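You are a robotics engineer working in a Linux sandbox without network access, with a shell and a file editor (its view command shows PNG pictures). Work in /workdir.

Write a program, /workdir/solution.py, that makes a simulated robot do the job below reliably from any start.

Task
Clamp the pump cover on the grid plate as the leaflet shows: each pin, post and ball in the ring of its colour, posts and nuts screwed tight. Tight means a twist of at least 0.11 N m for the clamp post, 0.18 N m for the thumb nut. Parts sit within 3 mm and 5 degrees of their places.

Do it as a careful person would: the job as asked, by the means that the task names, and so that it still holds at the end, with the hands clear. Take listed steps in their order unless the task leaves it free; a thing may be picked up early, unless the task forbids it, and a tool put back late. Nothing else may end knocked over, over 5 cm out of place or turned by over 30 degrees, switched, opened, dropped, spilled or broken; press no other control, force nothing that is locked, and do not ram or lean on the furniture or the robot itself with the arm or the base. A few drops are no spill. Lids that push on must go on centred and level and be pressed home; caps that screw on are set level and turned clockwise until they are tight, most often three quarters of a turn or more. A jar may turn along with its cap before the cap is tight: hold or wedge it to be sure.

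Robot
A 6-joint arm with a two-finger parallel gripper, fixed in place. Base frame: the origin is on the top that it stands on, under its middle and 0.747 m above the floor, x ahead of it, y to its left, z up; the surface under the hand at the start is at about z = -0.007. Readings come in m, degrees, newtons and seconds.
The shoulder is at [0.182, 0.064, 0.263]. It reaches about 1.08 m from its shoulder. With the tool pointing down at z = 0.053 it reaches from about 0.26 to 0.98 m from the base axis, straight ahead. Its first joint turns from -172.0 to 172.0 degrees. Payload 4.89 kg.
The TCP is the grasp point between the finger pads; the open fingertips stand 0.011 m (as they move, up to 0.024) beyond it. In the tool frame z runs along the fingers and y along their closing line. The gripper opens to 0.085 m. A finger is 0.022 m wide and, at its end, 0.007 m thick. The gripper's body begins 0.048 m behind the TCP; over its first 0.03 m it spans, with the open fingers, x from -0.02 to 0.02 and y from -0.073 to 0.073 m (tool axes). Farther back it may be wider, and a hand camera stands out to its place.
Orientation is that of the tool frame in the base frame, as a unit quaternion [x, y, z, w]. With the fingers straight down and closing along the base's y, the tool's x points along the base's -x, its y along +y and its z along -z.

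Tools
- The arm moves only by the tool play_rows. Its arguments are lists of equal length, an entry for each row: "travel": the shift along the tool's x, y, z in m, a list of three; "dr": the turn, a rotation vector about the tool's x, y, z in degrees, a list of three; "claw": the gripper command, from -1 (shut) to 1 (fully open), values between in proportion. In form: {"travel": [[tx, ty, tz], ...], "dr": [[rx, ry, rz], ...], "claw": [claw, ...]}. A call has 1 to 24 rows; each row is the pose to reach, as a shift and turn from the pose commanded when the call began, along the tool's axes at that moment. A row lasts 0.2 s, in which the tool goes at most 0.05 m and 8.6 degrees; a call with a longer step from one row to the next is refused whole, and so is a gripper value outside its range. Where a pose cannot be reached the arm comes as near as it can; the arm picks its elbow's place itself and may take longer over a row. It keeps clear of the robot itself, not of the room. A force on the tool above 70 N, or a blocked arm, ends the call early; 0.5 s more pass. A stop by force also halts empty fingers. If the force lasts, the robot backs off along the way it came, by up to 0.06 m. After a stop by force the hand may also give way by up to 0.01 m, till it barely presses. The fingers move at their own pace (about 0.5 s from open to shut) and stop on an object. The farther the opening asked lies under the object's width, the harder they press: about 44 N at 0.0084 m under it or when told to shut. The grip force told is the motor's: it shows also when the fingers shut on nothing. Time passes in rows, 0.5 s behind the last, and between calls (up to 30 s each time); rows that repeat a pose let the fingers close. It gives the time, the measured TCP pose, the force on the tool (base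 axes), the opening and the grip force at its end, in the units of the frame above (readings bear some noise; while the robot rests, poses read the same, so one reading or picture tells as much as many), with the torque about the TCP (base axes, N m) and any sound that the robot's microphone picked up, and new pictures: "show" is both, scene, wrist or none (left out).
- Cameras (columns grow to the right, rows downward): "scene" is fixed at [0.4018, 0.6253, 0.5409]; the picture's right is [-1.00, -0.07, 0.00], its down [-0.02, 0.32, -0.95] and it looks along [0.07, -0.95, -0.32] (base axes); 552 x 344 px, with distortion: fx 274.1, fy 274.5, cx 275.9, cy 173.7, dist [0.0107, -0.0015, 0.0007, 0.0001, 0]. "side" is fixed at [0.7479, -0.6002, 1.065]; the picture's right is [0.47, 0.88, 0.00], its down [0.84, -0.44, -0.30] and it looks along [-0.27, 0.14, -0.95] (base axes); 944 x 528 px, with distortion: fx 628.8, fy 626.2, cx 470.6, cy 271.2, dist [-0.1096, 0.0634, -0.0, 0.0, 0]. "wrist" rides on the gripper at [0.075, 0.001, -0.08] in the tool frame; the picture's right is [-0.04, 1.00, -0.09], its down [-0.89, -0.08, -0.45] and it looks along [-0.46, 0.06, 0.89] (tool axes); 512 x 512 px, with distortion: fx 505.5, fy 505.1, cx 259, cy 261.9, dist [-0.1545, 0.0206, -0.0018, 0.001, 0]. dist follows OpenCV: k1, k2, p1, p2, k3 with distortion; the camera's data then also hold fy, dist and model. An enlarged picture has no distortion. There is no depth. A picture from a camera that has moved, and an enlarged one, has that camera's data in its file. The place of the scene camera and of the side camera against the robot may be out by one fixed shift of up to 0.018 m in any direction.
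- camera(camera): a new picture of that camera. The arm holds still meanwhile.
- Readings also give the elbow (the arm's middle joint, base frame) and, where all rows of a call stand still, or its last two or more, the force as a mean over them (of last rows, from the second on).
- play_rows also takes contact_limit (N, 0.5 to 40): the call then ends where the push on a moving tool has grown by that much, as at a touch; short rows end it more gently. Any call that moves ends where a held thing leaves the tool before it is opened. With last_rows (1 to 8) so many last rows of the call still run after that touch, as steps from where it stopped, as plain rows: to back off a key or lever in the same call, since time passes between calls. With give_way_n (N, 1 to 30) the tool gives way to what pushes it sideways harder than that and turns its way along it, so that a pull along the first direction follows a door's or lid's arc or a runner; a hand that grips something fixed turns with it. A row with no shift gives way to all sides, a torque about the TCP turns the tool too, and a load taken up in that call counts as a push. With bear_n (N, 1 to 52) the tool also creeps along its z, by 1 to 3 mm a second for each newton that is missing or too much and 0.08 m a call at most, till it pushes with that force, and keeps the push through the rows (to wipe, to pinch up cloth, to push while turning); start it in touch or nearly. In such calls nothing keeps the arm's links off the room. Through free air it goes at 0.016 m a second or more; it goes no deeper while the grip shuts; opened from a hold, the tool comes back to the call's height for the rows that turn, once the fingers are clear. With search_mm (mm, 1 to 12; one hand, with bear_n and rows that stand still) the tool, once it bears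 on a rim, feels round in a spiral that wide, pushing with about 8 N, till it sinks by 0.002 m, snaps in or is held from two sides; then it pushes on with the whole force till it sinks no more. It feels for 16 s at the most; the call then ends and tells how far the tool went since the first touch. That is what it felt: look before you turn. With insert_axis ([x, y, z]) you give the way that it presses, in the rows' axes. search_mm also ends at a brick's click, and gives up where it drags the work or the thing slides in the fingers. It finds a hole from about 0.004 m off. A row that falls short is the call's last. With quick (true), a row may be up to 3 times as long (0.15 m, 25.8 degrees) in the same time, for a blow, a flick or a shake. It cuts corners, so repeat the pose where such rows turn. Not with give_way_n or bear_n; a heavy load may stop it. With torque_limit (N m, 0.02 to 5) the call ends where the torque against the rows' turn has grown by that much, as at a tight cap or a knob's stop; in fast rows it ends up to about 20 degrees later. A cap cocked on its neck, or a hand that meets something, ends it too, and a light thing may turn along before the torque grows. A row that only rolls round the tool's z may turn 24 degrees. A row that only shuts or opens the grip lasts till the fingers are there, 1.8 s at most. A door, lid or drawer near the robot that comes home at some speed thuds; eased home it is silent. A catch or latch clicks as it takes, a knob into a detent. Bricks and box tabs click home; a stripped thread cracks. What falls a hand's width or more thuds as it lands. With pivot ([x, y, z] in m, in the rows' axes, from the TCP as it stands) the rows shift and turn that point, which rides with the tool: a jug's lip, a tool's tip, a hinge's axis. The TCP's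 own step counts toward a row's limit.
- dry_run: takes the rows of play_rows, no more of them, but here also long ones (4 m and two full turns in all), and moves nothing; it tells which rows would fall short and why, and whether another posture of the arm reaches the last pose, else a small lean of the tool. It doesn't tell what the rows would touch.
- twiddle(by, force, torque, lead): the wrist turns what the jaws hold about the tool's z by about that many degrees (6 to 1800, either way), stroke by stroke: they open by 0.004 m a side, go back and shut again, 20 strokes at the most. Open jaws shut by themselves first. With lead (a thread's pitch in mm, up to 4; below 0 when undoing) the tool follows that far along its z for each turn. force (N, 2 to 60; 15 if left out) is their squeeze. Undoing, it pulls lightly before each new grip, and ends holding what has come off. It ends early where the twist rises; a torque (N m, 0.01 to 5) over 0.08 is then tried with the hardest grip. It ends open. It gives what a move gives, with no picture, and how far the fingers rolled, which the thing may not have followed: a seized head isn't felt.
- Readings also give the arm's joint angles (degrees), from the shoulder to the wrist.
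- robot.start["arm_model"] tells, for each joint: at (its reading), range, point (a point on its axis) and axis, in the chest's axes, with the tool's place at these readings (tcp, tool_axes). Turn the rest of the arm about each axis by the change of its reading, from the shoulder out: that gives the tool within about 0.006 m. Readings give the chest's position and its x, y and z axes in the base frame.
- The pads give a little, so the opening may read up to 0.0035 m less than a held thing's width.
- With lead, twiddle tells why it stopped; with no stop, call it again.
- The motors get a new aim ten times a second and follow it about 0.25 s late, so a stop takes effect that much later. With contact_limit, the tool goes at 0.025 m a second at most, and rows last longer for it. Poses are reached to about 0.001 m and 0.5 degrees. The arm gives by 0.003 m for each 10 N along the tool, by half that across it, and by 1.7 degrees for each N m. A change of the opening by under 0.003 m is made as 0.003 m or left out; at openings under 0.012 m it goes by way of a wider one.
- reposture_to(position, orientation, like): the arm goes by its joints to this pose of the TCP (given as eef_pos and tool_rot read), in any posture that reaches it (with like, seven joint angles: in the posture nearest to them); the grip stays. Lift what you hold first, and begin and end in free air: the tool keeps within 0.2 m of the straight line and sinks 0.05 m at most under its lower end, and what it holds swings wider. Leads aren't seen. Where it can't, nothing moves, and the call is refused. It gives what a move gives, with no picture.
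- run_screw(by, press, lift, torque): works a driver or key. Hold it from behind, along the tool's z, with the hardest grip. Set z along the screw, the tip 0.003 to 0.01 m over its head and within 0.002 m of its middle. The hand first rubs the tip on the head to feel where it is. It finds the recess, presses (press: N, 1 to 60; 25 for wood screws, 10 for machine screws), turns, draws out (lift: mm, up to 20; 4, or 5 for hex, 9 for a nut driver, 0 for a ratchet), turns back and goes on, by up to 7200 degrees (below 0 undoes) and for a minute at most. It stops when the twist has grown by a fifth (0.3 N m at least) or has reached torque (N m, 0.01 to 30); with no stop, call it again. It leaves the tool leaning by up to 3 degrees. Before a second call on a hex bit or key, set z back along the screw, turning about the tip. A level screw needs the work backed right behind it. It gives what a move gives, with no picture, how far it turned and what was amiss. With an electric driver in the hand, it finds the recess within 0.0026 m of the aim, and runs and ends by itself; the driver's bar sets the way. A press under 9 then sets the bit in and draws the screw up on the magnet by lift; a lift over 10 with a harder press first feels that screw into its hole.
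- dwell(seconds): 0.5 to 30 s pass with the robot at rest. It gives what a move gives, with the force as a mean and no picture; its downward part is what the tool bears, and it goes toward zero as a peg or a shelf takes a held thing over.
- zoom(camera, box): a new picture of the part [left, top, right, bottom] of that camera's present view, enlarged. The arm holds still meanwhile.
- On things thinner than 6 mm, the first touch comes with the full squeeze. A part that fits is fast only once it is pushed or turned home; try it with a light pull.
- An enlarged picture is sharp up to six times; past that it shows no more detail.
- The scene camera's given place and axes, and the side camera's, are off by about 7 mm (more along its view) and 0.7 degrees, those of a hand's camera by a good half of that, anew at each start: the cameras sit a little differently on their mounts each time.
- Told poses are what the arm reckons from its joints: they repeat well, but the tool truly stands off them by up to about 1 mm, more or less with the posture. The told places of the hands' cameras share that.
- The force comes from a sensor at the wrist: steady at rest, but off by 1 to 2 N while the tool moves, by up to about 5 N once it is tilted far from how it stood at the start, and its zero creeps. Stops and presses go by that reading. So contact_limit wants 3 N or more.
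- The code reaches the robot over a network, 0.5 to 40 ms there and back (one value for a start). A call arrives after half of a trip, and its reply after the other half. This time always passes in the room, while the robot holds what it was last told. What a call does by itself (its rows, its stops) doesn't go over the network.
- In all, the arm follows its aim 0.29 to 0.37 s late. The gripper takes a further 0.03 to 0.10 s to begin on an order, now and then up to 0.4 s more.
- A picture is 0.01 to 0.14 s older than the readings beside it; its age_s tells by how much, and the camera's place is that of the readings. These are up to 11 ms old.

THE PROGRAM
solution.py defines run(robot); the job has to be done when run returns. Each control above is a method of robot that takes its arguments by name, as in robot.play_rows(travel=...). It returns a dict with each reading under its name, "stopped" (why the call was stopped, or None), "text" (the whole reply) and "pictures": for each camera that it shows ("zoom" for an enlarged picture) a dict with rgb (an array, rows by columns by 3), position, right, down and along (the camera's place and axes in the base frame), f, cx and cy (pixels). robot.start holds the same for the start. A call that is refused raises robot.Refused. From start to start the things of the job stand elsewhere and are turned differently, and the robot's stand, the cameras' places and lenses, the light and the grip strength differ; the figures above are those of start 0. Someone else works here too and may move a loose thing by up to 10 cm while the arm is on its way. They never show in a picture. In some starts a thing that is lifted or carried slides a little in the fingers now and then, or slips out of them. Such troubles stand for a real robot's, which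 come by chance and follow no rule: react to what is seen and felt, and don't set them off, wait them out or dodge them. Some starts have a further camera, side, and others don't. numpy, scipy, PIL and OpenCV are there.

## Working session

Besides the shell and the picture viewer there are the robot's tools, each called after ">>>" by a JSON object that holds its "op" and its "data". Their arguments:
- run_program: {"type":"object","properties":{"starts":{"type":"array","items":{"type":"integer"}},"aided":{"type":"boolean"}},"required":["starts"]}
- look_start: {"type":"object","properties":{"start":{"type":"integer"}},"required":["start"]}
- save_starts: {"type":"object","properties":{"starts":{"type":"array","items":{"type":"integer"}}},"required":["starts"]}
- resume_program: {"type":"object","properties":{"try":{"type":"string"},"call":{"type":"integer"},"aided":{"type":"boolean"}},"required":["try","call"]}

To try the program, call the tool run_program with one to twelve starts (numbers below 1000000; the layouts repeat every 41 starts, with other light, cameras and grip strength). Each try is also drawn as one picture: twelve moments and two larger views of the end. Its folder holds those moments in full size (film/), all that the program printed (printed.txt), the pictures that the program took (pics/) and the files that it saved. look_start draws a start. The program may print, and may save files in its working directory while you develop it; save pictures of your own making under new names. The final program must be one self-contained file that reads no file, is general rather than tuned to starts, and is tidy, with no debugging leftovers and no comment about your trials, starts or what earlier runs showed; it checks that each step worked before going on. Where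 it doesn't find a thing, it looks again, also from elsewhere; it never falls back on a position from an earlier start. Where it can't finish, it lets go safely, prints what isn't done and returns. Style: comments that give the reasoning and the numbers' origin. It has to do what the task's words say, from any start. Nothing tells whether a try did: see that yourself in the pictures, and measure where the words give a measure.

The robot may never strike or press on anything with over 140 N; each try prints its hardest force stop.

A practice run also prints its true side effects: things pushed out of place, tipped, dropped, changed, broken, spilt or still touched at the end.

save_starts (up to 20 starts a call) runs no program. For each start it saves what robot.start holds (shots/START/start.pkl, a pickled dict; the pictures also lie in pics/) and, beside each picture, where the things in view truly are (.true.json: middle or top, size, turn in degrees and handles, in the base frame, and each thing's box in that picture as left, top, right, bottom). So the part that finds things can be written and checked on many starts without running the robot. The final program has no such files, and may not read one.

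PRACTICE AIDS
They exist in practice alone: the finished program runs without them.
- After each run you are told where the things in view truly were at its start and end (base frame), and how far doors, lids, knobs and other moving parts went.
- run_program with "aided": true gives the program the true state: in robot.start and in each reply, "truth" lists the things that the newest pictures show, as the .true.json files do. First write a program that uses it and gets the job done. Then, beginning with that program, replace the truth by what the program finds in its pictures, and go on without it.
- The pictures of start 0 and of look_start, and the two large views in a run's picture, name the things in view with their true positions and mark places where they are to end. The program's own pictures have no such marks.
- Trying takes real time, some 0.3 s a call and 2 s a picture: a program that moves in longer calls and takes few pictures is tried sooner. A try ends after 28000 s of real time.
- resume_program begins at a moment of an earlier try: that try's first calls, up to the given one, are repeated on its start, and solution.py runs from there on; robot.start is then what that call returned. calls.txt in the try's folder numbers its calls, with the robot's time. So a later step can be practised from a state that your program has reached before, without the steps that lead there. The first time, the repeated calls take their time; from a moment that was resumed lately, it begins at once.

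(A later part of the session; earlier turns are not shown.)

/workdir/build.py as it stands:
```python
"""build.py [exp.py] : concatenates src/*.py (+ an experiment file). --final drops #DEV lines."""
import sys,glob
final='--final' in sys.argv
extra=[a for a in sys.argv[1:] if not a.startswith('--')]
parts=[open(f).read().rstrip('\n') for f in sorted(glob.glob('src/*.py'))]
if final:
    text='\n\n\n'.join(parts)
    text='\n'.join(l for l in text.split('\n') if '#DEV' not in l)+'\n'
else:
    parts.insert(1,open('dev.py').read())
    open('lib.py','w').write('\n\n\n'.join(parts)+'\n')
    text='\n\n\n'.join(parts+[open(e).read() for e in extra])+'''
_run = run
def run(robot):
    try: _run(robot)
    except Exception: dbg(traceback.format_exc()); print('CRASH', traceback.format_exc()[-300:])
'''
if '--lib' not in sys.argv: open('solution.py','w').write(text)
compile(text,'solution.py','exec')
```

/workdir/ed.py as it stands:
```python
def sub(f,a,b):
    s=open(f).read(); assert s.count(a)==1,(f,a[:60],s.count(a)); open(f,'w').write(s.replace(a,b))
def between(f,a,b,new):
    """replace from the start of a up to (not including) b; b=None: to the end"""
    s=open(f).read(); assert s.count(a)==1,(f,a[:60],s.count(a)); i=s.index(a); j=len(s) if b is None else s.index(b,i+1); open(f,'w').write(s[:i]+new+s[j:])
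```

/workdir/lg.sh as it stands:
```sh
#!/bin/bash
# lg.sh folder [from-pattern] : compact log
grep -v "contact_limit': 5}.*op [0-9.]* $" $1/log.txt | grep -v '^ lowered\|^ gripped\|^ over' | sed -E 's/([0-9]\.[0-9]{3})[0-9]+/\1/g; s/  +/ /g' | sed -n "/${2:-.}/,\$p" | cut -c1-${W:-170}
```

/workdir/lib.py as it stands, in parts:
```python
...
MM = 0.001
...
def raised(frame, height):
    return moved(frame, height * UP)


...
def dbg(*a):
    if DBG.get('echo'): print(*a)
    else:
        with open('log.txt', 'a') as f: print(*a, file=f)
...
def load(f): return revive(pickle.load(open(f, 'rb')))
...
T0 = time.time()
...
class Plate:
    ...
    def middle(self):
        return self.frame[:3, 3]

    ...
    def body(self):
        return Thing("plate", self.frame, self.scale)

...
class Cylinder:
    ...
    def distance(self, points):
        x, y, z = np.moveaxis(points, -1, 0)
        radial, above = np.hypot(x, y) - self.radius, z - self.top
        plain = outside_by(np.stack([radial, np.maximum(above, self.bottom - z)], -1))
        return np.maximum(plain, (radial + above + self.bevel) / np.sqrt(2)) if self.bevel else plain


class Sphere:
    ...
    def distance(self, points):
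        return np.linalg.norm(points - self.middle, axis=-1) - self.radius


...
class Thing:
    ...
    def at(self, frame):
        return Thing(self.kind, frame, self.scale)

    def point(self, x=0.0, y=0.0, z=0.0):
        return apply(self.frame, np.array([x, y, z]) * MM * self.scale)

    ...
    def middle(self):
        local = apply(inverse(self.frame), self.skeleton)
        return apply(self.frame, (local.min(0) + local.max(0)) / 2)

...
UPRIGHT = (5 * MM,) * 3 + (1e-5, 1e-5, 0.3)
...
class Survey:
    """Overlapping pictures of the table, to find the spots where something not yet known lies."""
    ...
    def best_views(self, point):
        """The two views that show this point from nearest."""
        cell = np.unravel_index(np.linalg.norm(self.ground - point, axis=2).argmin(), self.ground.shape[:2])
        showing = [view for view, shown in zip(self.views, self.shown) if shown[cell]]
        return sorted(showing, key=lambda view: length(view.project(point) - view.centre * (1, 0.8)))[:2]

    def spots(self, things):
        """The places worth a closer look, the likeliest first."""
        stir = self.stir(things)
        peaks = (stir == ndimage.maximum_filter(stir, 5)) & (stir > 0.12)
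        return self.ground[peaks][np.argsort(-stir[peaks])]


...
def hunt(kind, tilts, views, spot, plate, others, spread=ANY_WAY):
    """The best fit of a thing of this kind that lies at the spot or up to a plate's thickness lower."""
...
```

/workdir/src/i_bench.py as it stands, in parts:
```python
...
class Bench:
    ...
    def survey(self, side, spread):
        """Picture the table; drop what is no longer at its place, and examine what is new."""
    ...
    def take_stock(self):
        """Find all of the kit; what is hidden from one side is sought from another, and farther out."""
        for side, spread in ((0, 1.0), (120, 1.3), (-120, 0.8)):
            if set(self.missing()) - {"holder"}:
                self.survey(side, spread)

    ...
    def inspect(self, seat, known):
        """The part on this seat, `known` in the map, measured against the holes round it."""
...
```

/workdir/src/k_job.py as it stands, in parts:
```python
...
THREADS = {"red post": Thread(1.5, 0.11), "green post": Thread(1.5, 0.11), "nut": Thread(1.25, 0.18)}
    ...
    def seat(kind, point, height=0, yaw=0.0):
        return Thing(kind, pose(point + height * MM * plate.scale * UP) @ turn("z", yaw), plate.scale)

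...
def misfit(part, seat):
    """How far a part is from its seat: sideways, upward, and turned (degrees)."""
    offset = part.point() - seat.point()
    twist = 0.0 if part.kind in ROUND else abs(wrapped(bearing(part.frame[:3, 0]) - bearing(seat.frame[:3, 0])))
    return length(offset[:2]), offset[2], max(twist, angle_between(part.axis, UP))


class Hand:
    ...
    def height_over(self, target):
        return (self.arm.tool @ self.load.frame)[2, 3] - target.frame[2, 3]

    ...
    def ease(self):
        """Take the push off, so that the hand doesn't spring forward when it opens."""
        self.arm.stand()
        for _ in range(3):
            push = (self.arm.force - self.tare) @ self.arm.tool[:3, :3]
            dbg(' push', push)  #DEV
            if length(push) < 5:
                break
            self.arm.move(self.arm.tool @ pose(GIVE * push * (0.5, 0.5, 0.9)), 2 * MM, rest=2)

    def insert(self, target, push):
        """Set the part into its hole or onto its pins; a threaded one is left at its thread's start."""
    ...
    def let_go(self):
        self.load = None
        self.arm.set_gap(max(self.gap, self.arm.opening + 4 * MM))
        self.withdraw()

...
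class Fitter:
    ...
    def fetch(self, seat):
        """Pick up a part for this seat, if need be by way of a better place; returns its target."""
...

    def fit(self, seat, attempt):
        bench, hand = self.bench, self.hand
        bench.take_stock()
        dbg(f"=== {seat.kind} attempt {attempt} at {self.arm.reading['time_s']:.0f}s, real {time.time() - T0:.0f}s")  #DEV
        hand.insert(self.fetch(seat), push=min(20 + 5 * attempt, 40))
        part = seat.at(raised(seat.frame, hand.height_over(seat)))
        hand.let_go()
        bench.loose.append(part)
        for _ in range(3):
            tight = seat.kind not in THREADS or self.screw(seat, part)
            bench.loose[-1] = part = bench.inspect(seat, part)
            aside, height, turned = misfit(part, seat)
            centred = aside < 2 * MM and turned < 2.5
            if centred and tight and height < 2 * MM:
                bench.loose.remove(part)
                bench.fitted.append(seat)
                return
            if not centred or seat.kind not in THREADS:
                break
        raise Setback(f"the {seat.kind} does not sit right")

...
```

```bash
cd /workdir && python3 - <<'E'
from ed import *
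f='src/k_job.py'
between(f,'    def fit(self','''        for _ in range(3):
            tight''','''    def bring(self, seat, attempt):
        """Put a part on this seat, unless one is already caught in the thread there; returns it."""
        bench, hand = self.bench, self.hand
        for part in bench.loose:
            aside, height, _ = misfit(part, seat)
            if part.kind == seat.kind and seat.kind in THREADS and aside < 2 * MM and height < 5 * MM:
                return part
        hand.insert(self.fetch(seat), push=min(20 + 5 * attempt, 40))
        bench.loose.append(seat.at(raised(seat.frame, hand.height_over(seat))))
        hand.let_go()
        return bench.loose[-1]

    def fit(self, seat, attempt):
        bench = self.bench
        bench.take_stock()
        dbg(f"=== {seat.kind} attempt {attempt} at {self.arm.reading['time_s']:.0f}s, real {time.time() - T0:.0f}s")  #DEV
        part = self.bring(seat, attempt)
''')
sub(f,"bench.loose[-1] = part = bench.inspect(seat, part)","bench.loose[bench.loose.index(part)] = part = bench.inspect(seat, part)")
E
python3 build.py
```

```text
(no output)
```

>>> {"op": "run_program", "data": {"starts": [42,43,44,45,46,47]}}

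```text
start 42: the program ran to its end; ended at 1444 s after 533 calls; force stops 0; side effects: none; picture: runs/028_start42/film.png
truly, at the start (base frame, m): locating pin middle [0.445, -0.315, 0.011], turned -6.0 degrees; locating pin middle [0.56, -0.019, 0.011], turned 140.0 degrees; rest pin middle [0.45, -0.111, 0.006], turned -110.0 degrees; tooling ball middle [0.248, -0.161, 0.02], turned 114.0 degrees; pump cover middle [0.698, -0.253, 0.004], turned 137.0 degrees; clamp arm middle [0.783, -0.15, -0.004], turned 74.0 degrees; clamp arm middle [0.655, 0.019, -0.004], turned 158.0 degrees; clamp post middle [0.369, -0.021, 0.001], turned -118.0 degrees; thumb nut middle [0.871, -0.014, 0.0], turned -53.0 degrees; clamp post middle [0.426, -0.206, 0.001], turned 58.0 degrees; thumb nut middle [0.769, -0.031, 0.0], turned 64.0 degrees; fixture leaflet middle [0.644, 0.19, 0.115], turned 4.0 degrees
truly, at the end (base frame, m): locating pin middle [0.634, -0.134, 0.014], turned 103.0 degrees; locating pin middle [0.579, -0.142, 0.014], turned -157.0 degrees; rest pin middle [0.603, -0.11, 0.009], turned -44.0 degrees; tooling ball middle [0.669, -0.186, 0.023], turned -119.0 degrees; pump cover middle [0.605, -0.128, 0.038], turned 8.0 degrees; clamp arm middle [0.67, -0.13, 0.041], turned -172.0 degrees; clamp arm middle [0.543, -0.147, 0.041], turned 8.0 degrees; clamp post middle [0.524, -0.15, 0.025], turned 5.0 degrees; thumb nut middle [0.524, -0.15, 0.054], turned -82.0 degrees; clamp post middle [0.69, -0.127, 0.025], turned 25.0 degrees; thumb nut middle [0.69, -0.127, 0.054], turned -158.0 degrees; fixture leaflet middle [0.644, 0.19, 0.115], turned 4.0 degrees; pin holder middle [0.349, -0.134, 0.0], turned 8.0 degrees
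The cover is clamped.

start 43: the program ran to its end; ended at 1704 s after 683 calls; force stops 0; side effects: none; picture: runs/028_start43/film.png
truly, at the start (base frame, m): locating pin middle [0.23, -0.46, 0.012], turned 104.0 degrees; locating pin middle [0.263, -0.591, 0.0], turned -58.0 degrees; rest pin middle [0.469, -0.342, 0.007], turned -103.0 degrees; tooling ball middle [0.428, -0.314, 0.021], turned -42.0 degrees; pump cover middle [0.484, -0.523, 0.005], turned 92.0 degrees; clamp arm middle [0.544, -0.723, -0.004], turned -19.0 degrees; clamp arm middle [0.412, -0.82, -0.004], turned 3.0 degrees; clamp post middle [0.121, -0.237, 0.002], turned -109.0 degrees; thumb nut middle [0.465, -0.704, 0.0], turned 88.0 degrees; clamp post middle [0.292, -0.113, 0.002], turned -172.0 degrees; thumb nut middle [0.389, -0.596, 0.0], turned 17.0 degrees
truly, at the end (base frame, m): locating pin middle [0.315, -0.42, 0.015], turned 155.0 degrees; locating pin middle [0.345, -0.471, 0.015], turned -42.0 degrees; rest pin middle [0.355, -0.431, 0.01], turned 31.0 degrees; tooling ball middle [0.309, -0.526, 0.024], turned 37.0 degrees; pump cover middle [0.339, -0.44, 0.04], turned -60.0 degrees; clamp arm middle [0.364, -0.503, 0.043], turned 119.0 degrees; clamp arm middle [0.296, -0.388, 0.043], turned -60.0 degrees; clamp post middle [0.286, -0.37, 0.026], turned 56.0 degrees; thumb nut middle [0.286, -0.37, 0.057], turned 51.0 degrees; clamp post middle [0.374, -0.521, 0.026], turned -123.0 degrees; thumb nut middle [0.374, -0.521, 0.057], turned -68.0 degrees; pin holder middle [0.214, -0.195, 0.0], turned -62.0 degrees; fixture leaflet middle [0.657, -0.305, 0.122], turned -63.0 degrees
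Setback: the red post is no longer where it was.
Setback: the red post has shifted too far in the fingers.
Setback: the nut is no longer where it was.
The cover is clamped.

start 44: the program ran to its end; ended at 1387 s after 481 calls; force stops 0; side effects: none; picture: runs/028_start44/film.png
truly, at the start (base frame, m): locating pin middle [0.361, -0.234, 0.013], turned 34.0 degrees; locating pin middle [0.267, -0.221, 0.013], turned -40.0 degrees; rest pin middle [0.484, 0.007, 0.008], turned 89.0 degrees; tooling ball middle [0.267, -0.046, 0.022], turned -107.0 degrees; pump cover middle [0.821, 0.094, 0.006], turned -18.0 degrees; clamp arm middle [0.753, -0.227, -0.003], turned -113.0 degrees; clamp arm middle [0.959, -0.183, -0.003], turned 142.0 degrees; clamp post middle [0.409, -0.217, 0.003], turned 105.0 degrees; thumb nut middle [0.525, -0.239, 0.001], turned 62.0 degrees; clamp post middle [0.663, 0.02, 0.003], turned -126.0 degrees; thumb nut middle [0.819, -0.047, 0.001], turned -117.0 degrees; fixture leaflet middle [0.414, 0.18, 0.116], turned -1.0 degrees; pin holder middle [0.309, -0.123, 0.001], turned 8.0 degrees
truly, at the end (base frame, m): locating pin middle [0.539, -0.132, 0.016], turned 80.0 degrees; locating pin middle [0.595, -0.125, 0.016], turned -69.0 degrees; rest pin middle [0.563, -0.1, 0.011], turned -172.0 degrees; tooling ball middle [0.631, -0.177, 0.025], turned -5.0 degrees; pump cover middle [0.566, -0.118, 0.04], turned 7.0 degrees; clamp arm middle [0.631, -0.119, 0.043], turned -173.0 degrees; clamp arm middle [0.502, -0.138, 0.043], turned 8.0 degrees; clamp post middle [0.483, -0.14, 0.027], turned -134.0 degrees; thumb nut middle [0.651, -0.117, 0.057], turned 75.0 degrees; clamp post middle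 [0.651, -0.117, 0.027], turned -119.0 degrees; thumb nut middle [0.483, -0.14, 0.057], turned 26.0 degrees; fixture leaflet middle [0.414, 0.18, 0.116], turned -1.0 degrees; pin holder middle [0.309, -0.123, 0.001], turned 8.0 degrees
The cover is clamped.

start 45: the program ran to its end; ended at 1628 s after 589 calls; force stops 0; side effects: none; picture: runs/028_start45/film.png
truly, at the start (base frame, m): locating pin middle [0.154, -0.293, 0.018], turned 65.0 degrees; locating pin middle [0.45, -0.333, 0.022], turned 175.0 degrees; rest pin middle [0.584, -0.185, 0.014], turned 41.0 degrees; tooling ball middle [0.54, -0.457, 0.028], turned -155.0 degrees; pump cover middle [0.76, -0.247, 0.011], turned -158.0 degrees; clamp arm middle [0.875, -0.427, 0.003], turned 140.0 degrees; clamp arm middle [0.794, -0.129, 0.003], turned -174.0 degrees; clamp post middle [0.177, -0.368, 0.008], turned 141.0 degrees; thumb nut middle [0.645, -0.224, 0.007], turned -7.0 degrees; clamp post middle [0.647, -0.437, 0.008], turned 157.0 degrees; thumb nut middle [0.838, -0.329, 0.007], turned -51.0 degrees; fixture leaflet middle [0.52, 0.017, 0.125], turned 2.0 degrees
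truly, at the end (base frame, m): locating pin middle [0.593, -0.332, 0.021], turned 30.0 degrees; locating pin middle [0.536, -0.337, 0.021], turned 80.0 degrees; rest pin middle [0.562, -0.306, 0.016], turned 54.0 degrees; tooling ball middle [0.626, -0.388, 0.031], turned -163.0 degrees; pump cover middle [0.564, -0.324, 0.046], turned 5.0 degrees; clamp arm middle [0.5, -0.34, 0.049], turned 3.0 degrees; clamp arm middle [0.63, -0.33, 0.049], turned -176.0 degrees; clamp post middle [0.479, -0.342, 0.032], turned -143.0 degrees; thumb nut middle [0.65, -0.328, 0.063], turned -146.0 degrees; clamp post middle [0.65, -0.328, 0.032], turned 117.0 degrees; thumb nut middle [0.479, -0.342, 0.063], turned 158.0 degrees; pin holder middle [0.312, -0.339, 0.006], turned 29.0 degrees; fixture leaflet middle [0.52, 0.017, 0.125], turned 2.0 degrees
Setback: the green post has shifted too far in the fingers.
The cover is clamped.

start 46: the program ran to its end; ended at 1653 s after 589 calls; force stops 0; side effects: none; picture: runs/028_start46/film.png
truly, at the start (base frame, m): locating pin middle [0.508, -0.327, 0.016], turned 23.0 degrees; locating pin middle [0.735, -0.017, 0.016], turned -18.0 degrees; rest pin middle [0.517, -0.105, 0.016], turned -101.0 degrees; tooling ball middle [0.493, 0.036, 0.026], turned 39.0 degrees; pump cover middle [0.88, 0.188, 0.009], turned -32.0 degrees; clamp arm middle [0.703, 0.075, 0.001], turned 36.0 degrees; clamp arm middle [0.893, 0.049, 0.001], turned -7.0 degrees; clamp post middle [0.325, -0.037, 0.007], turned 101.0 degrees; thumb nut middle [0.757, -0.105, 0.005], turned -65.0 degrees; clamp post middle [0.635, -0.19, 0.007], turned -7.0 degrees; thumb nut middle [0.969, 0.152, 0.005], turned -98.0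 degrees; pin holder middle [0.379, -0.204, 0.005], turned 21.0 degrees
truly, at the end (base frame, m): 
Setback: the red post has shifted too far in the fingers.
The cover is clamped.

start 47: the program ran to its end; ended at 1675 s after 591 calls; force stops 0; side effects: none; picture: runs/028_start47/film.png
truly, at the start (base frame, m): locating pin middle [0.501, -0.281, 0.014], turned -22.0 degrees; locating pin middle [0.585, -0.117, 0.014], turned -118.0 degrees; rest pin middle [0.414, -0.373, 0.009], turned 173.0 degrees; tooling ball middle [0.491, -0.186, 0.023], turned -71.0 degrees; pump cover middle [0.792, -0.178, 0.007], turned 23.0 degrees; clamp arm middle [0.776, -0.278, -0.002], turned 15.0 degrees; clamp arm middle [1.018, -0.248, -0.002], turned -86.0 degrees; clamp post middle [0.437, -0.288, 0.004], turned 130.0 degrees; thumb nut middle [0.871, -0.346, 0.002], turned -16.0 degrees; clamp post middle [0.582, -0.057, 0.004], turned -161.0 degrees; thumb nut middle [0.746, -0.108, 0.002], turned 113.0 degrees
truly, at the end (base frame, m): locating pin middle [0.643, -0.207, 0.017], turned -96.0 degrees; locating pin middle [0.585, -0.213, 0.017], turned -178.0 degrees; rest pin middle [0.612, -0.181, 0.012], turned -151.0 degrees; tooling ball middle [0.677, -0.263, 0.026], turned 172.0 degrees; pump cover middle [0.613, -0.199, 0.042], turned 5.0 degrees; clamp arm middle [0.68, -0.204, 0.045], turned -175.0 degrees; clamp arm middle [0.548, -0.216, 0.045], turned 4.0 degrees; clamp post middle [0.527, -0.218, 0.028], turned 7.0 degrees; thumb nut middle [0.527, -0.218, 0.059], turned 12.0 degrees; clamp post middle [0.702, -0.202, 0.028], turned 24.0 degrees; thumb nut middle [0.702, -0.202, 0.059], turned 135.0 degrees
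Setback: the green post is no longer where it was.
Setback: as the clamp arm now sits in the fingers, they have no room.
The cover is clamped.
```

```bash
cd /workdir; grep -h "^ tightened" runs/028_*/log.txt | awk '{printf "%s/%.2f/%s/%s  ", $2,$3,$4,$5; if (NR%4==0) print ""}'; for d in runs/028_*; do echo $d; grep "^inspect" $d/log.txt | sed -E 's/([0-9]\.[0-9]{1})[0-9]+/\1/g; s/  +/ /g; s/o=\[[^]]*\] //; s/inspect #[0-9]+ //; s/tilt=0.0 //' | grep "clamp arm" | sed 's/clamp arm//' | tr '\n' '|'; echo; done; for s in 43 45 46 47; do echo == $s; W=170 ./lg.sh runs/028_start$s | grep -B4 "SETBACK.*\(shifted\|no room\)"; done
```

```text
3/0.47/7.1/64.3  6/0.29/-15.7/64.8  6/0.28/92.8/64.9  6/0.34/92.9/64.8  
3/0.55/41.6/49.5  3/0.56/20.9/48.1  6/0.37/28.6/48.3  3/0.29/15.2/48.8  
3/0.99/38.6/92.8  9/1.04/25.2/92.6  3/0.58/-14.6/92.5  3/0.56/29.0/92.8  
6/0.28/-6.9/30.5  15/0.29/13.7/30.8  21/0.28/92.7/31.2  24/0.28/75.8/30.6  
3/0.32/-7.3/80.7  3/0.50/3.6/81.2  3/0.29/89.4/80.2  6/0.55/86.2/80.9  
3/0.56/-0.2/72.1  3/0.90/16.5/72.7  6/0.52/49.4/72.4  3/0.50/51.5/72.3  
runs/028_start42
 yaw=-172.1 sup=0.8 [ 0.4 -0.2 1.0 ] 0.0| yaw=8.1 sup=0.9 [-0.0 -0.0 0.9] 0.1| yaw=-172.3 sup=0.9 [ 0.8 -0.2 0.5] 0.2| yaw=7.6 sup=0.9 [-0.2 0.1 0.3] 0.3|
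runs/028_start43
 yaw=120.2 sup=0.9 [0.2 0.1 0.8] 0.0| yaw=-59.3 sup=0.8 [-0.4 -0.7 0.2] 0.4| yaw=119.6 sup=0.9 [ 0.1 -0.3 0.2] 0.5| yaw=-59.7 sup=0.9 [-0.1 -0.3 0.6] 0.0|
runs/028_start44
 yaw=-172.1 sup=0.8 [-0.0 0.2 0.7] 0.2| yaw=9.1 sup=0.8 [-0.2 -0.9 0.9] 1.3| yaw=-173.1 sup=0.9 [-0.5 0.5 -0.3] 0.7| yaw=8.3 sup=0.9 [-0.3 -0.3 0.6] 0.6|
runs/028_start45
 yaw=-176.1 sup=0.9 [ 0.5 -0.8 0.6] 0.3| yaw=3.5 sup=0.8 [0.7 0.6 0.6 ] 0.7| yaw=-176.5 sup=0.9 [ 0.6 -0.3 0.8] 0.7| yaw=2.9 sup=0.9 [0.6 0.5 0.2] 1.3|
runs/028_start46
 yaw=-146.0 sup=0.9 [ 0.3 -0.1 0.3] 0.0| yaw=33.6 sup=0.8 [0.3 0.3 0.5] 0.3| yaw=-146.8 sup=0.8 [ 0.3 -0.0 0.6] 0.6| yaw=32.2 sup=0.8 [ 0.4 0.0 -0.4] 1.7|
runs/028_start47
 yaw=-174.9 sup=0.9 [-0.1 -0.5 0.5] 0.0| yaw=4.8 sup=0.8 [0.6 0.5 0.1] 0.3| yaw=-175.5 sup=0.8 [-0.1 -0.6 0.4] 0.5| yaw=4.4 sup=0.8 [0.7 0.6 0.4] 0.7|
== 43
 [566s] {'contact_limit': 20} [ 122.3 -248.2 34.5] F [-0.3, 1.3, -0.4] op 0.020 
 [569s] {'contact_limit': 10} [ 140.9 -286.3 34.6] F [-0.7, 1.2, 0.1] op 0.020 
 slid? 0.244 [0.259, 0.300, 0.295, 0.308, 0.276, 0.345]
 in hand [-1.155 0.090 -3.608] [ 0.008 13.409 0.02 ] 0.345
SETBACK the red post has shifted too far in the fingers
== 45
 hover #2 green post o=[ 665.9 -445.2 8.6] tilt=90.0 yaw=157.2 sup=0.83 [ 0.113 0.395 -0. ]
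 [287s] {'contact_limit': 20} [ 631.2 -434.8 40.4] F [0.4, -0.1, -1.1] op 0.020 
 slid? 0.251 [0.294, 0.309, 0.243, 0.266, 0.170, 0.280]
 in hand [ 1.282 -0.001 -4.093] [-0.008 6.212 -0.012] 0.309
SETBACK the green post has shifted too far in the fingers
== 46
 hover #10 red post o=[329.4 -57.4 7.2] tilt=90.0 yaw=100.8 sup=0.84 [ 0.320 0.643 -0. ]
 [522s] {'contact_limit': 20} [326.7 -21.7 40.1] F [0.0, 0.5, -2.4] op 0.020 
 slid? 0.305 [0.348, 0.329, 0.296, 0.402, 0.364, 0.416]
 in hand [ 1.417 -0.074 -3.533] [0.002 4.496 0.003] 0.416
SETBACK the red post has shifted too far in the fingers
== 47
 hover #41 clamp arm o=[1015.8 -227. -7. ] tilt=0.0 yaw=-86.1 sup=0.86 [-0.536 -0.245 0. ]
 [1077s] {'contact_limit': 20} [1010.5 -248.1 26.2] F [0.9, 0.4, -0.8] op 0.063 
 slid? 0.798 [0.839, 0.850, 0.866, 0.779, 0.859, 0.885]
 in hand [ 3.771 -0.099 -2.583] [-0.057 -2.624 0.080] 0.885
SETBACK as the clamp arm now sits in the fingers, they have no room
```

View /workdir/runs/028_start46/film.png

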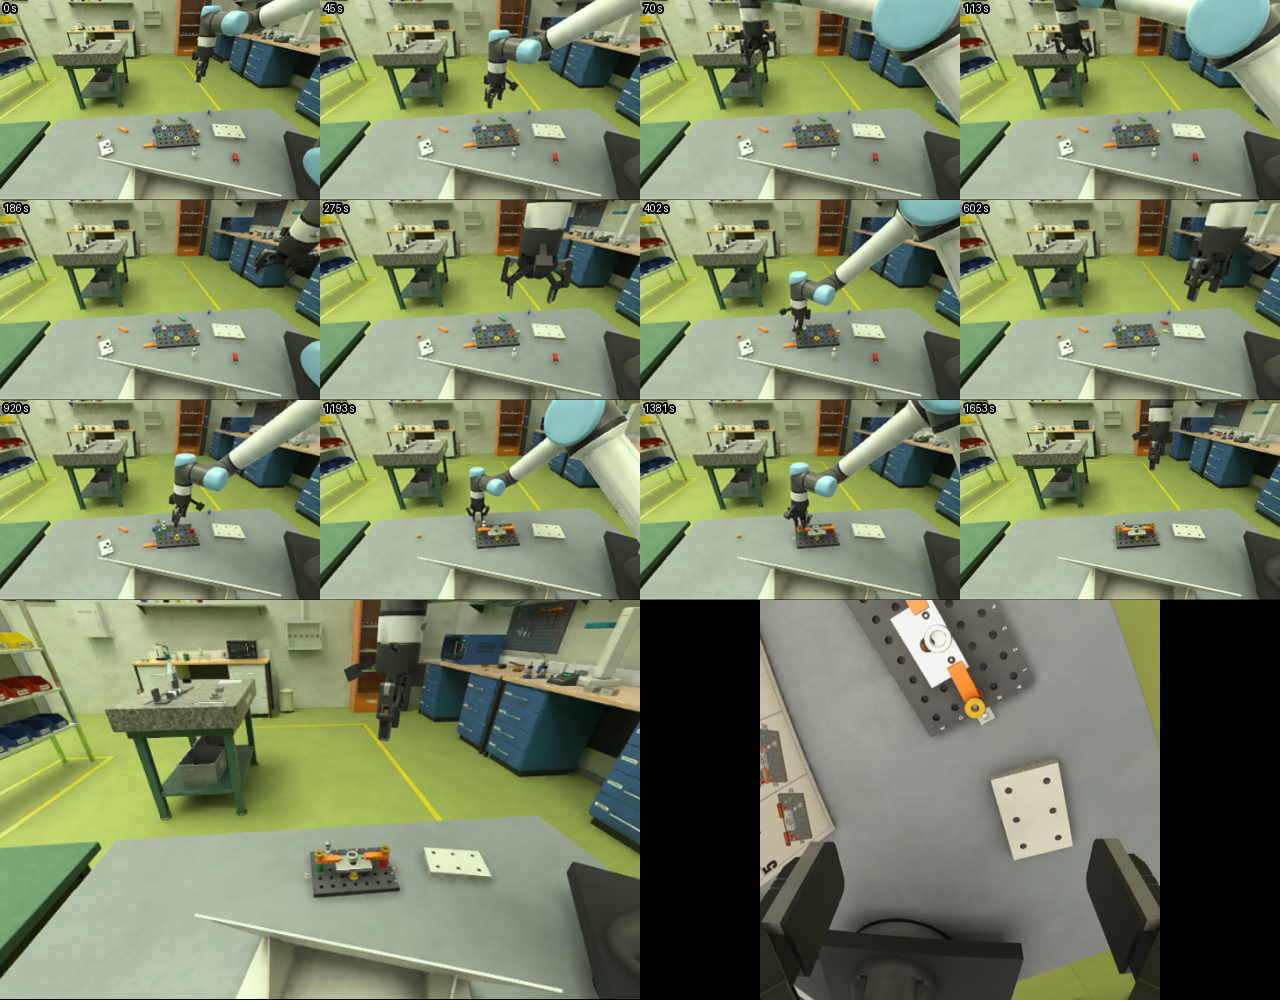

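```bash
cd /workdir
for s in 43 45 46; do W=150 ./lg.sh runs/028_start$s | grep -B9 -A8 "SETBACK.*shifted" | grep "^fetch\|^aside\|hover\|^spot\|SETB"; done; python3 - <<'E'
import cv2,glob,numpy as np,re
fs=[]
for s in (43,45,46):
    L=open(f'runs/028_start{s}/log.txt').read(); i=L.index('shifted too far'); n=int(re.findall(r'hover #(\d+)',L[:i])[-1])
    fs+=[glob.glob(f'runs/028_start{s}/o{k:03d}*.jpg')[0] for k in (n,n+1)]
ims=[cv2.resize(cv2.imread(f),(400,400)) for f in fs]
cv2.imwrite('view/a.png',np.vstack([np.hstack(ims[0::2]),np.hstack(ims[1::2])]))
E
```

```text
spot [ 0.116 -0.257 0.004] #10 red post o=[ 127.4 -215.7 2.5] tilt=89.3 yaw=-108.3 sup=0.54 [('red post', 0.54), ('red post', 0.41)]
aside #11 red post o=[ 127.3 -216.8 2.2] tilt=90.0 yaw=-108.4 sup=0.00 -> #11 red post o=[ 349.1 -236.4 1.6] tilt=90.0 yaw=0.0 sup=0.00 (0.004, 0.012)
 hover #12 red post o=[ 127.5 -216.4 2.2] tilt=90.0 yaw=-108.6 sup=0.66 [0.113 0.396 0. ]
SETBACK the red post has shifted too far in the fingers
spot [ 0.383 -0.269 0.004] #13 red post o=[ 381.5 -270.1 1.3] tilt=90.6 yaw=7.4 sup=0.68 [('red post', 0.68), ('red post', 0.54)]
spot [ 0.436 -0.319 0.004] #13 ball o=[ 427.7 -313.1 2.6] tilt=0.1 yaw=0.0 sup=0.81 [('ball', 0.81)]
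aside #14 red post o=[ 381.9 -270.3 2.1] tilt=90.0 yaw=7.6 sup=0.00 -> #14 red post o=[ 359.8 -254.9 1.6] tilt=90.0 yaw=60.0 sup=0.00 (0.004, 0.012) 2
 hover #15 red post o=[ 381.8 -270.4 2.1] tilt=90.0 yaw=7.6 sup=0.78 [-0.081 -0.04 0. ]
spot [ 0.543 -0.461 0.011] #0 ball o=[ 538.9 -456.8 8.5] tilt=0.2 yaw=-0.0 sup=0.82 [('ball', 0.82)]
spot [ 0.449 -0.333 0.011] #0 locating pin o=[ 449.4 -332.6 13.1] tilt=0.3 yaw=-0.0 sup=0.79 [('locating pin', 0.79)]
fetch #1 green post o=[ 665.8 -445.7 8.6] tilt=90.0 yaw=156.9 sup=0.00 gap 0.012 tilt 33.225 cost 90.782
 hover #2 green post o=[ 665.9 -445.2 8.6] tilt=90.0 yaw=157.2 sup=0.83 [ 0.113 0.395 -0. ]
SETBACK the green post has shifted too far in the fingers
spot [ 0.374 -0.338 0.011] #3 holder o=[ 311.5 -338.9 -2.1] tilt=0.0 yaw=28.5 sup=0.00 [('locating pin', 0.79)]
spot [ 0.403 -0.191 0.011] #3 green post o=[ 406.2 -187.5 9.5] tilt=91.4 yaw=-33.2 sup=0.74 [('green post', 0.74)]
fetch #4 green post o=[ 406.9 -187.8 8.7] tilt=90.0 yaw=-32.9 sup=0.00 gap 0.012 tilt 45.000 cost 38.708
 hover #5 green post o=[ 407.2 -187.7 8.7] tilt=90.0 yaw=-32.3 sup=0.76 [ 0.417 0.363 -0. ]
fetch #9 red post o=[329. -58. 7.2] tilt=90.0 yaw=100.7 sup=0.00 gap 0.011 tilt 33.225 cost 90.782
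 hover #10 red post o=[329.4 -57.4 7.2] tilt=90.0 yaw=100.8 sup=0.84 [ 0.320 0.643 -0. ]
SETBACK the red post has shifted too far in the fingers
spot [ 0.486 -0.221 0.009] #11 holder o=[ 378.5 -204.6 -3.6] tilt=0.0 yaw=-158.6 sup=0.00 [('ball', 0.84)]
spot [ 0.486 -0.221 0.009] #11 red post o=[ 488.7 -222.1 5.6] tilt=89.4 yaw=4.1 sup=0.79 [('red post', 0.79)]
spot [ 0.475 -0.150 0.009] #11 rest pin o=[ 476. -153. 3.7] tilt=90.2 yaw=15.5 sup=0.73 [('rest pin', 0.73)]
spot [0.494 0.036 0.009] #11 ball o=[493.3 36.3 7. ] tilt=0.1 yaw=0.0 sup=0.84 [('ball', 0.84)]
```

View /workdir/view/a.png

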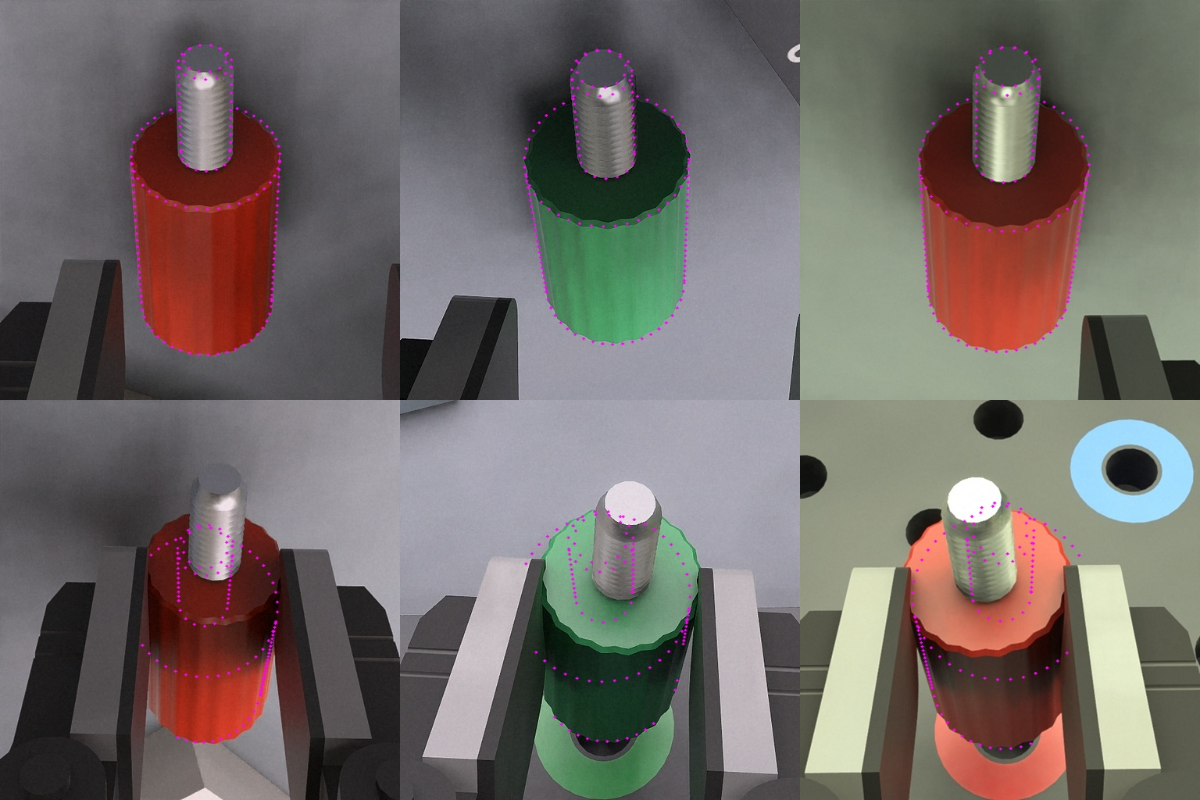

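```bash
cd /workdir && W=150 ./lg.sh runs/028_start46 | grep -v "^ \[" | sed -n '1,75p' | cut -c1-140 | grep -v "^ push\|^ hover\|^ in hand\|^ touched"; grep -c holder runs/028*/log.txt
```

```text
calib [35, 35, 34, 34, 34, 29] [ 0.617 -0.048 0.009] 33.899 0.946 1.079e-05
spot [0.970 0.152 0.009] #0 nut o=[968.8 152.1 -3.4] tilt=0.7 yaw=0.0 sup=0.76 [('rest pin', 0.3), ('clamp arm', 0.2), ('nut', 0.76)]
spot [ 0.758 -0.105 0.009] #0 nut o=[ 756.8 -104.4 -3.9] tilt=0.6 yaw=0.0 sup=0.73 [('rest pin', 0.34), ('nut', 0.73)]
spot [0.868 0.053 0.009] #0 clamp arm o=[872.1 51.1 -1.2] tilt=0.4 yaw=-7.0 sup=0.96 [('clamp arm', 0.96)]
spot [ 0.612 -0.184 0.009] #0 green post o=[ 614.6 -187.7 6.6] tilt=90.5 yaw=-6.8 sup=0.72 [('green post', 0.72)]
spot [0.682 0.061 0.009] #0 holder o=[659.7 -15.8 -3.6] tilt=0.0 yaw=-56.0 sup=0.00 [('green post', 0.72)]
spot [ 0.438 -0.211 0.009] None [('ball', 0.27), ('cover', 0.4), ('ball', 0.22), ('cover', 0.21)]
spot [ 0.339 -0.253 0.009] None [('ball', 0.23), ('cover', 0.43), ('ball', 0.28), ('cover', 0.26)]
spot [ 0.419 -0.157 0.009] None [('ball', 0.12), ('cover', 0.2), ('ball', 0.2), ('cover', 0.21)]
spot [ 0.318 -0.195 0.009] None [('ball', 0.29), ('cover', 0.42), ('ball', 0.16), ('cover', 0.15)]
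spot [ 0.368 -0.179 0.009] None [('ball', 0.14), ('cover', 0.29), ('ball', 0.12), ('cover', 0.16)]
spot [ 0.319 -0.026 0.009] #0 red post o=[328.8 -57.6 6.4] tilt=90.5 yaw=100.8 sup=0.75 [('red post', 0.75)]
spot [0.848 0.190 0.009] #0 cover o=[874.1 179. -4.7] tilt=0.3 yaw=-32.6 sup=0.88 [('ball', 0.24), ('cover', 0.88)]
spot [ 0.386 -0.234 0.009] None [('ball', 0.21), ('ball', 0.25)]
spot [ 0.512 -0.330 0.009] #0 locating pin o=[ 507.3 -326.7 7. ] tilt=0.4 yaw=0.0 sup=0.82 [('locating pin', 0.82)]
spot [0.686 0.063 0.009] #0 clamp arm o=[686.2 63.4 -1.9] tilt=0.5 yaw=35.5 sup=0.84 [('clamp arm', 0.84)]
spot [ 0.516 -0.104 0.009] #0 rest pin o=[ 516.3 -105.5 10.4] tilt=0.5 yaw=-0.0 sup=0.87 [('rest pin', 0.87)]
spot [ 0.739 -0.014 0.009] #0 locating pin o=[735.1 -17.6 7.4] tilt=0.3 yaw=-0.0 sup=0.80 [('locating pin', 0.8)]
spot [0.494 0.036 0.009] #0 ball o=[493.1 36.4 7.9] tilt=0.1 yaw=-0.0 sup=0.84 [('ball', 0.84)]
=== green post attempt 0 at 280s, real 232s
measured #1 green post o=[ 614.6 -187.9 7.2] tilt=90.9 yaw=-7.0 sup=0.83 [ 0.004 -0.373 0.525]
fetch #1 green post o=[ 614.6 -187.9 6.9] tilt=90.0 yaw=-7.0 sup=0.00 gap 0.011 tilt 45.000 cost 38.708
 searched [0.012 0.299 7.069]
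 tightened 3 0.32 -7.3 80.7
inspect #5 green post o=[688.4 -1.1 9.9] tilt=0.0 yaw=0.0 sup=0.84 [-0.036 0.090 0.214] 0.0
=== red post attempt 0 at 470s, real 334s
measured #6 rest pin o=[ 516.6 -105.2 11. ] tilt=0.1 yaw=-0.0 sup=0.95 [0.313 0.239 0.536]
aside #6 rest pin o=[ 516.6 -105.2 11. ] tilt=0.0 yaw=42.5 sup=0.00 -> #6 rest pin o=[ 451.7 -160.2 6.9] tilt=0.0 yaw=0.0 sup=0.00 (0.004, 0
measured #9 red post o=[329. -58. 7.2] tilt=89.9 yaw=100.7 sup=0.82 [ 0.249 -0.430 0.978]
fetch #9 red post o=[329. -58. 7.2] tilt=90.0 yaw=100.7 sup=0.00 gap 0.011 tilt 33.225 cost 90.782
 slid? 0.305 [0.348, 0.329, 0.296, 0.402, 0.364, 0.416]
SETBACK the red post has shifted too far in the fingers
spot [ 0.486 -0.221 0.009] #11 holder o=[ 378.5 -204.6 -3.6] tilt=0.0 yaw=-158.6 sup=0.00 [('ball', 0.84)]
spot [ 0.486 -0.221 0.009] #11 red post o=[ 488.7 -222.1 5.6] tilt=89.4 yaw=4.1 sup=0.79 [('red post', 0.79)]
spot [ 0.475 -0.150 0.009] #11 rest pin o=[ 476. -153. 3.7] tilt=90.2 yaw=15.5 sup=0.73 [('rest pin', 0.73)]
dry would fall short: row 9, 10, 11, 12, 13, 14, 15, 16, 17, 18 (row 9: the arm would meet the robot's body; short by 0.005 m and 1.0 degree
spot [0.494 0.036 0.009] #11 ball o=[493.3 36.3 7. ] tilt=0.1 yaw=0.0 sup=0.84 [('ball', 0.84)]
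=== red post attempt 1 at 605s, real 419s
measured #12 red post o=[ 488.7 -221.7 6.5] tilt=89.0 yaw=4.3 sup=0.83 [0.055 0.470 0.997]
fetch #12 red post o=[ 488.7 -221.7 6.8] tilt=90.0 yaw=4.3 sup=0.00 gap 0.011 tilt 29.999 cost 16.929
 searched [-0.135 -0.590 6.365]
 tightened 3 0.5 3.6 81.2
inspect #16 red post o=[547.1 -96.1 9.9] tilt=0.0 yaw=0.0 sup=0.81 [0.025 0.047 0.24 ] 0.0
=== ball attempt 0 at 797s, real 523s
measured #17 ball o=[493.3 36.3 8.1] tilt=0.1 yaw=0.0 sup=0.90 [-0.011 0.046 1.082]
fetch #17 ball o=[493.3 36.3 8.1] tilt=0.0 yaw=147.4 sup=0.00 gap 0.012 tilt 0.0 cost 4.495e-18
 pressed [0.951 0.009 1.308]
inspect #20 ball o=[696.5 -63.9 10.1] tilt=0.0 yaw=0.0 sup=0.85 [-0.049 0.226 0.383] 0.0
=== rest pin attempt 0 at 854s, real 555s
measured #21 rest pin o=[ 475.7 -152.7 5. ] tilt=90.1 yaw=15.4 sup=0.83 [-0.357 0.293 1.277]
fetch #21 rest pin o=[ 475.7 -152.7 5. ] tilt=90.0 yaw=15.4 sup=0.00 gap 0.012 tilt 30.000 cost 20.464
runs/028_start42/log.txt:1
runs/028_start43/log.txt:2
runs/028_start44/log.txt:1
runs/028_start45/log.txt:2
runs/028_start46/log.txt:2
runs/028_start47/log.txt:2
```

```bash
cd /workdir && grep -h holder runs/028*/log.txt runs/020*/log.txt | cut -c1-90; export OMP_NUM_THREADS=1 OPENBLAS_NUM_THREADS=1; cat > t5.py <<'E'
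from ut import *
import sys
def job(d):
    f=min(glob.glob(d+'/survey*.pkl'),key=lambda f:int(re.search(r'survey(\d+)',f).group(1)))
    D=load(f); pl=D['plate']; S=Survey(D['views'],pl,D['screens']); out=[]; t0=time.time()
    for k,spot in enumerate(S.spots([])[:26]):
        v=S.best_views(spot)
        if not v: continue
        h=hunt('holder',[0],v,spot,pl,[pl.body],UPRIGHT)
        if h.support>0.42: out.append(f"{k}:({h.middle[0]:.2f},{h.middle[1]:.2f}) {h.support:.2f} z{(h.point()[2]-pl.table)*1000:.0f} d{pl.body.distance(h.middle)*1000:.0f}")
    return f'{d[5:]} {time.time()-t0:.0f}s n={len(S.spots([]))} '+' | '.join(out)
from multiprocessing import Pool
for l in Pool(2).imap(job,sorted(glob.glob('runs/028*'))): print(l)
E
python3 t5.py
```

```text
spot [0.672  0.0071 0.0042] #0 holder o=[ 631.6 -106.3   -8.8] tilt=0.0 yaw=8.0 sup=0.00 [
spot [ 0.3889 -0.5959  0.0047] #0 holder o=[ 358.2 -494.3   -8.9] tilt=0.0 yaw=-149.8 sup=
spot [ 0.2668 -0.2273  0.0047] #10 holder o=[ 213.2 -194.5   -8.9] tilt=0.0 yaw=-61.8 sup=
spot [ 0.2553 -0.0996  0.0068] #0 holder o=[ 308.4 -122.4   -6.4] tilt=0.0 yaw=-172.3 sup=
spot [ 0.6464 -0.2233  0.0113] #0 holder o=[ 591.3 -304.1   -2.1] tilt=0.0 yaw=-175.8 sup=
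spot [ 0.3742 -0.3388  0.0113] #3 holder o=[ 311.5 -338.9   -2.1] tilt=0.0 yaw=28.5 sup=0.
spot [0.6825 0.0611 0.0097] #0 holder o=[659.7 -15.8  -3.6] tilt=0.0 yaw=-56.0 sup=0.00 [(
spot [ 0.4866 -0.2211  0.0097] #11 holder o=[ 378.5 -204.6   -3.6] tilt=0.0 yaw=-158.6 sup
spot [ 0.7452 -0.1081  0.007 ] #0 holder o=[ 666.9 -203.1   -6.7] tilt=0.0 yaw=95.0 sup=0.
spot [ 0.6484 -0.0917  0.007 ] #2 holder o=[ 641.1 -178.3   -6.7] tilt=0.0 yaw=-174.9 sup=
spot [ 0.7401 -0.0748  0.0105] #0 holder o=[ 629.9 -139.4   -3.2] tilt=0.0 yaw=9.4 sup=0.0
spot [ 0.4167 -0.2039  0.0105] #10 holder o=[ 357.8 -183.7   -3.2] tilt=0.0 yaw=-168.8 sup
spot [ 0.3898 -0.2746  0.0089] #0 holder o=[ 487.9 -379.4   -4.9] tilt=0.0 yaw=167.8 sup=0
spot [ 0.2786 -0.6139  0.0059] #0 holder o=[ 363.8 -539.2   -7. ] tilt=0.0 yaw=95.5 sup=0.
spot [ 0.3886 -0.596   0.0046] #0 holder o=[ 355.7 -496.9   -9.1] tilt=0.0 yaw=-149.7 sup=
spot [ 0.3859 -0.2747  0.0112] #0 holder o=[ 328.  -296.3   -2.3] tilt=0.0 yaw=175.5 sup=0
spot [ 0.6082 -0.2356  0.0118] #0 holder o=[ 534.3 -353.7   -1.7] tilt=0.0 yaw=-2.1 sup=0.
spot [ 0.1499 -0.3192  0.0118] #2 holder o=[ 197.6 -360.5   -1.7] tilt=0.0 yaw=-13.2 sup=0
028_start42 19s n=29 1:(0.66,-0.13) 0.51 z-4 d-5 | 4:(0.35,-0.13) 0.78 z1 d134 | 5:(0.63,-0.11) 0.56 z-4 d-5 | 6:(0.35,-0.13) 0.78 z0 d134 | 7:(0.35,-0.13) 0.78 z1 d134 | 8:(0.64,-0.16) 0.42 z-4 d-5 | 9:(0.35,-0.13) 0.84 z0 d134 | 10:(0.35,-0.13) 0.78 z1 d134 | 11:(0.35,-0.13) 0.78 z1 d134 | 12:(0.35,-0.13) 0.84 z0 d134 | 13:(0.35,-0.13) 0.89 z1 d135 | 14:(0.66,-0.13) 0.45 z-3 d-6 | 15:(0.64,-0.16) 0.43 z-3 d-5 | 17:(0.57,-0.11) 0.54 z-2 d-6 | 18:(0.35,-0.13) 0.98 z1 d135 | 19:(0.35,-0.13) 0.84 z0 d134 | 22:(0.35,-0.13) 0.89 z1 d135 | 23:(0.64,-0.16) 0.42 z-3 d-5 | 25:(0.17,0.06) 0.43 z-2 d353
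028_start43 18s n=28 1:(0.36,-0.49) 0.57 z2 d-3 | 4:(0.37,-0.46) 0.49 z-4 d-5 | 5:(0.21,-0.19) 0.94 z-0 d145 | 8:(0.21,-0.19) 0.91 z0 d146 | 10:(0.30,-0.39) 0.48 z4 d-1 | 11:(0.21,-0.19) 0.89 z-0 d146 | 12:(0.21,-0.19) 0.94 z-0 d145 | 13:(0.32,-0.49) 0.53 z-4 d-5 | 14:(0.21,-0.19) 0.94 z-0 d145 | 16:(0.21,-0.19) 0.94 z-0 d145 | 17:(0.21,-0.19) 0.94 z-0 d145 | 19:(0.34,-0.40) 0.45 z-1 d-6 | 20:(0.37,-0.46) 0.49 z-4 d-5 | 21:(0.21,-0.19) 0.91 z0 d146 | 22:(0.21,-0.19) 0.94 z-0 d145 | 23:(0.37,-0.46) 0.49 z-4 d-5
028_start44 18s n=29 0:(0.51,-0.14) 0.48 z4 d-0 | 3:(0.31,-0.12) 0.80 z1 d132 | 4:(0.31,-0.12) 0.89 z1 d132 | 5:(0.31,-0.12) 0.80 z1 d132 | 6:(0.31,-0.12) 0.89 z1 d132 | 7:(0.31,-0.12) 0.83 z1 d132 | 8:(0.31,-0.12) 0.80 z1 d132 | 10:(0.31,-0.12) 0.89 z1 d132 | 11:(0.59,-0.10) 0.52 z-3 d-5 | 12:(0.51,-0.14) 0.48 z4 d-0 | 17:(0.31,-0.12) 0.95 z1 d132 | 18:(0.31,-0.12) 0.95 z1 d132 | 20:(0.59,-0.10) 0.49 z-2 d-6 | 22:(0.31,-0.12) 0.80 z1 d132 | 24:(0.31,-0.12) 0.80 z1 d132
028_start45 17s n=27 1:(0.59,-0.30) 0.55 z-3 d-6 | 3:(0.31,-0.34) 0.94 z-0 d124 | 4:(0.31,-0.34) 0.97 z-0 d123 | 5:(0.31,-0.34) 0.96 z-0 d124 | 6:(0.31,-0.34) 0.94 z0 d125 | 8:(0.31,-0.34) 0.94 z-0 d124 | 9:(0.31,-0.34) 0.94 z0 d125 | 11:(0.62,-0.33) 0.52 z-3 d-5 | 12:(0.62,-0.33) 0.43 z-3 d-5 | 13:(0.27,-0.36) 0.48 z-0 d172 | 15:(0.59,-0.30) 0.55 z-3 d-6 | 16:(0.31,-0.34) 0.57 z0 d130 | 19:(0.27,-0.36) 0.48 z-0 d172 | 22:(0.54,-0.37) 0.90 z-5 d-4 | 25:(0.37,-0.01) 0.45 z-2 d272
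028_start46 17s n=26 1:(0.66,-0.06) 0.43 z-4 d-5 | 3:(0.57,-0.08) 0.45 z7 d3 | 4:(0.66,-0.02) 0.53 z5 d-0 | 5:(0.38,-0.20) 0.91 z1 d159 | 6:(0.38,-0.20) 0.80 z1 d159 | 7:(0.38,-0.20) 0.89 z1 d159 | 8:(0.38,-0.20) 0.80 z1 d159 | 9:(0.38,-0.20) 0.80 z1 d159 | 13:(0.38,-0.20) 0.91 z1 d159 | 16:(0.66,-0.06) 0.43 z-4 d-5 | 17:(0.57,-0.08) 0.51 z3 d-2 | 20:(0.63,-0.01) 0.51 z-4 d-4 | 21:(0.58,-0.04) 0.50 z-1 d-6 | 23:(0.37,0.17) 0.49 z17 d240 | 24:(0.34,0.19) 0.43 z13 d277
028_start47 20s n=28 1:(0.67,-0.20) 0.61 z4 d-1 | 3:(0.67,-0.20) 0.44 z-4 d-5 | 5:(0.38,-0.15) 0.95 z1 d118 | 6:(0.38,-0.15) 0.95 z1 d118 | 7:(0.38,-0.15) 0.95 z1 d118 | 8:(0.38,-0.15) 0.86 z1 d118 | 11:(0.55,-0.22) 0.48 z8 d3 | 12:(0.38,-0.15) 0.95 z1 d118 | 14:(0.67,-0.20) 0.45 z1 d-4 | 16:(0.55,-0.21) 0.54 z5 d-0 | 17:(0.38,-0.15) 0.95 z1 d118 | 19:(0.59,-0.24) 0.70 z-6 d-3 | 22:(0.64,-0.18) 0.54 z-4 d-5 | 24:(0.38,-0.15) 0.95 z1 d118
```

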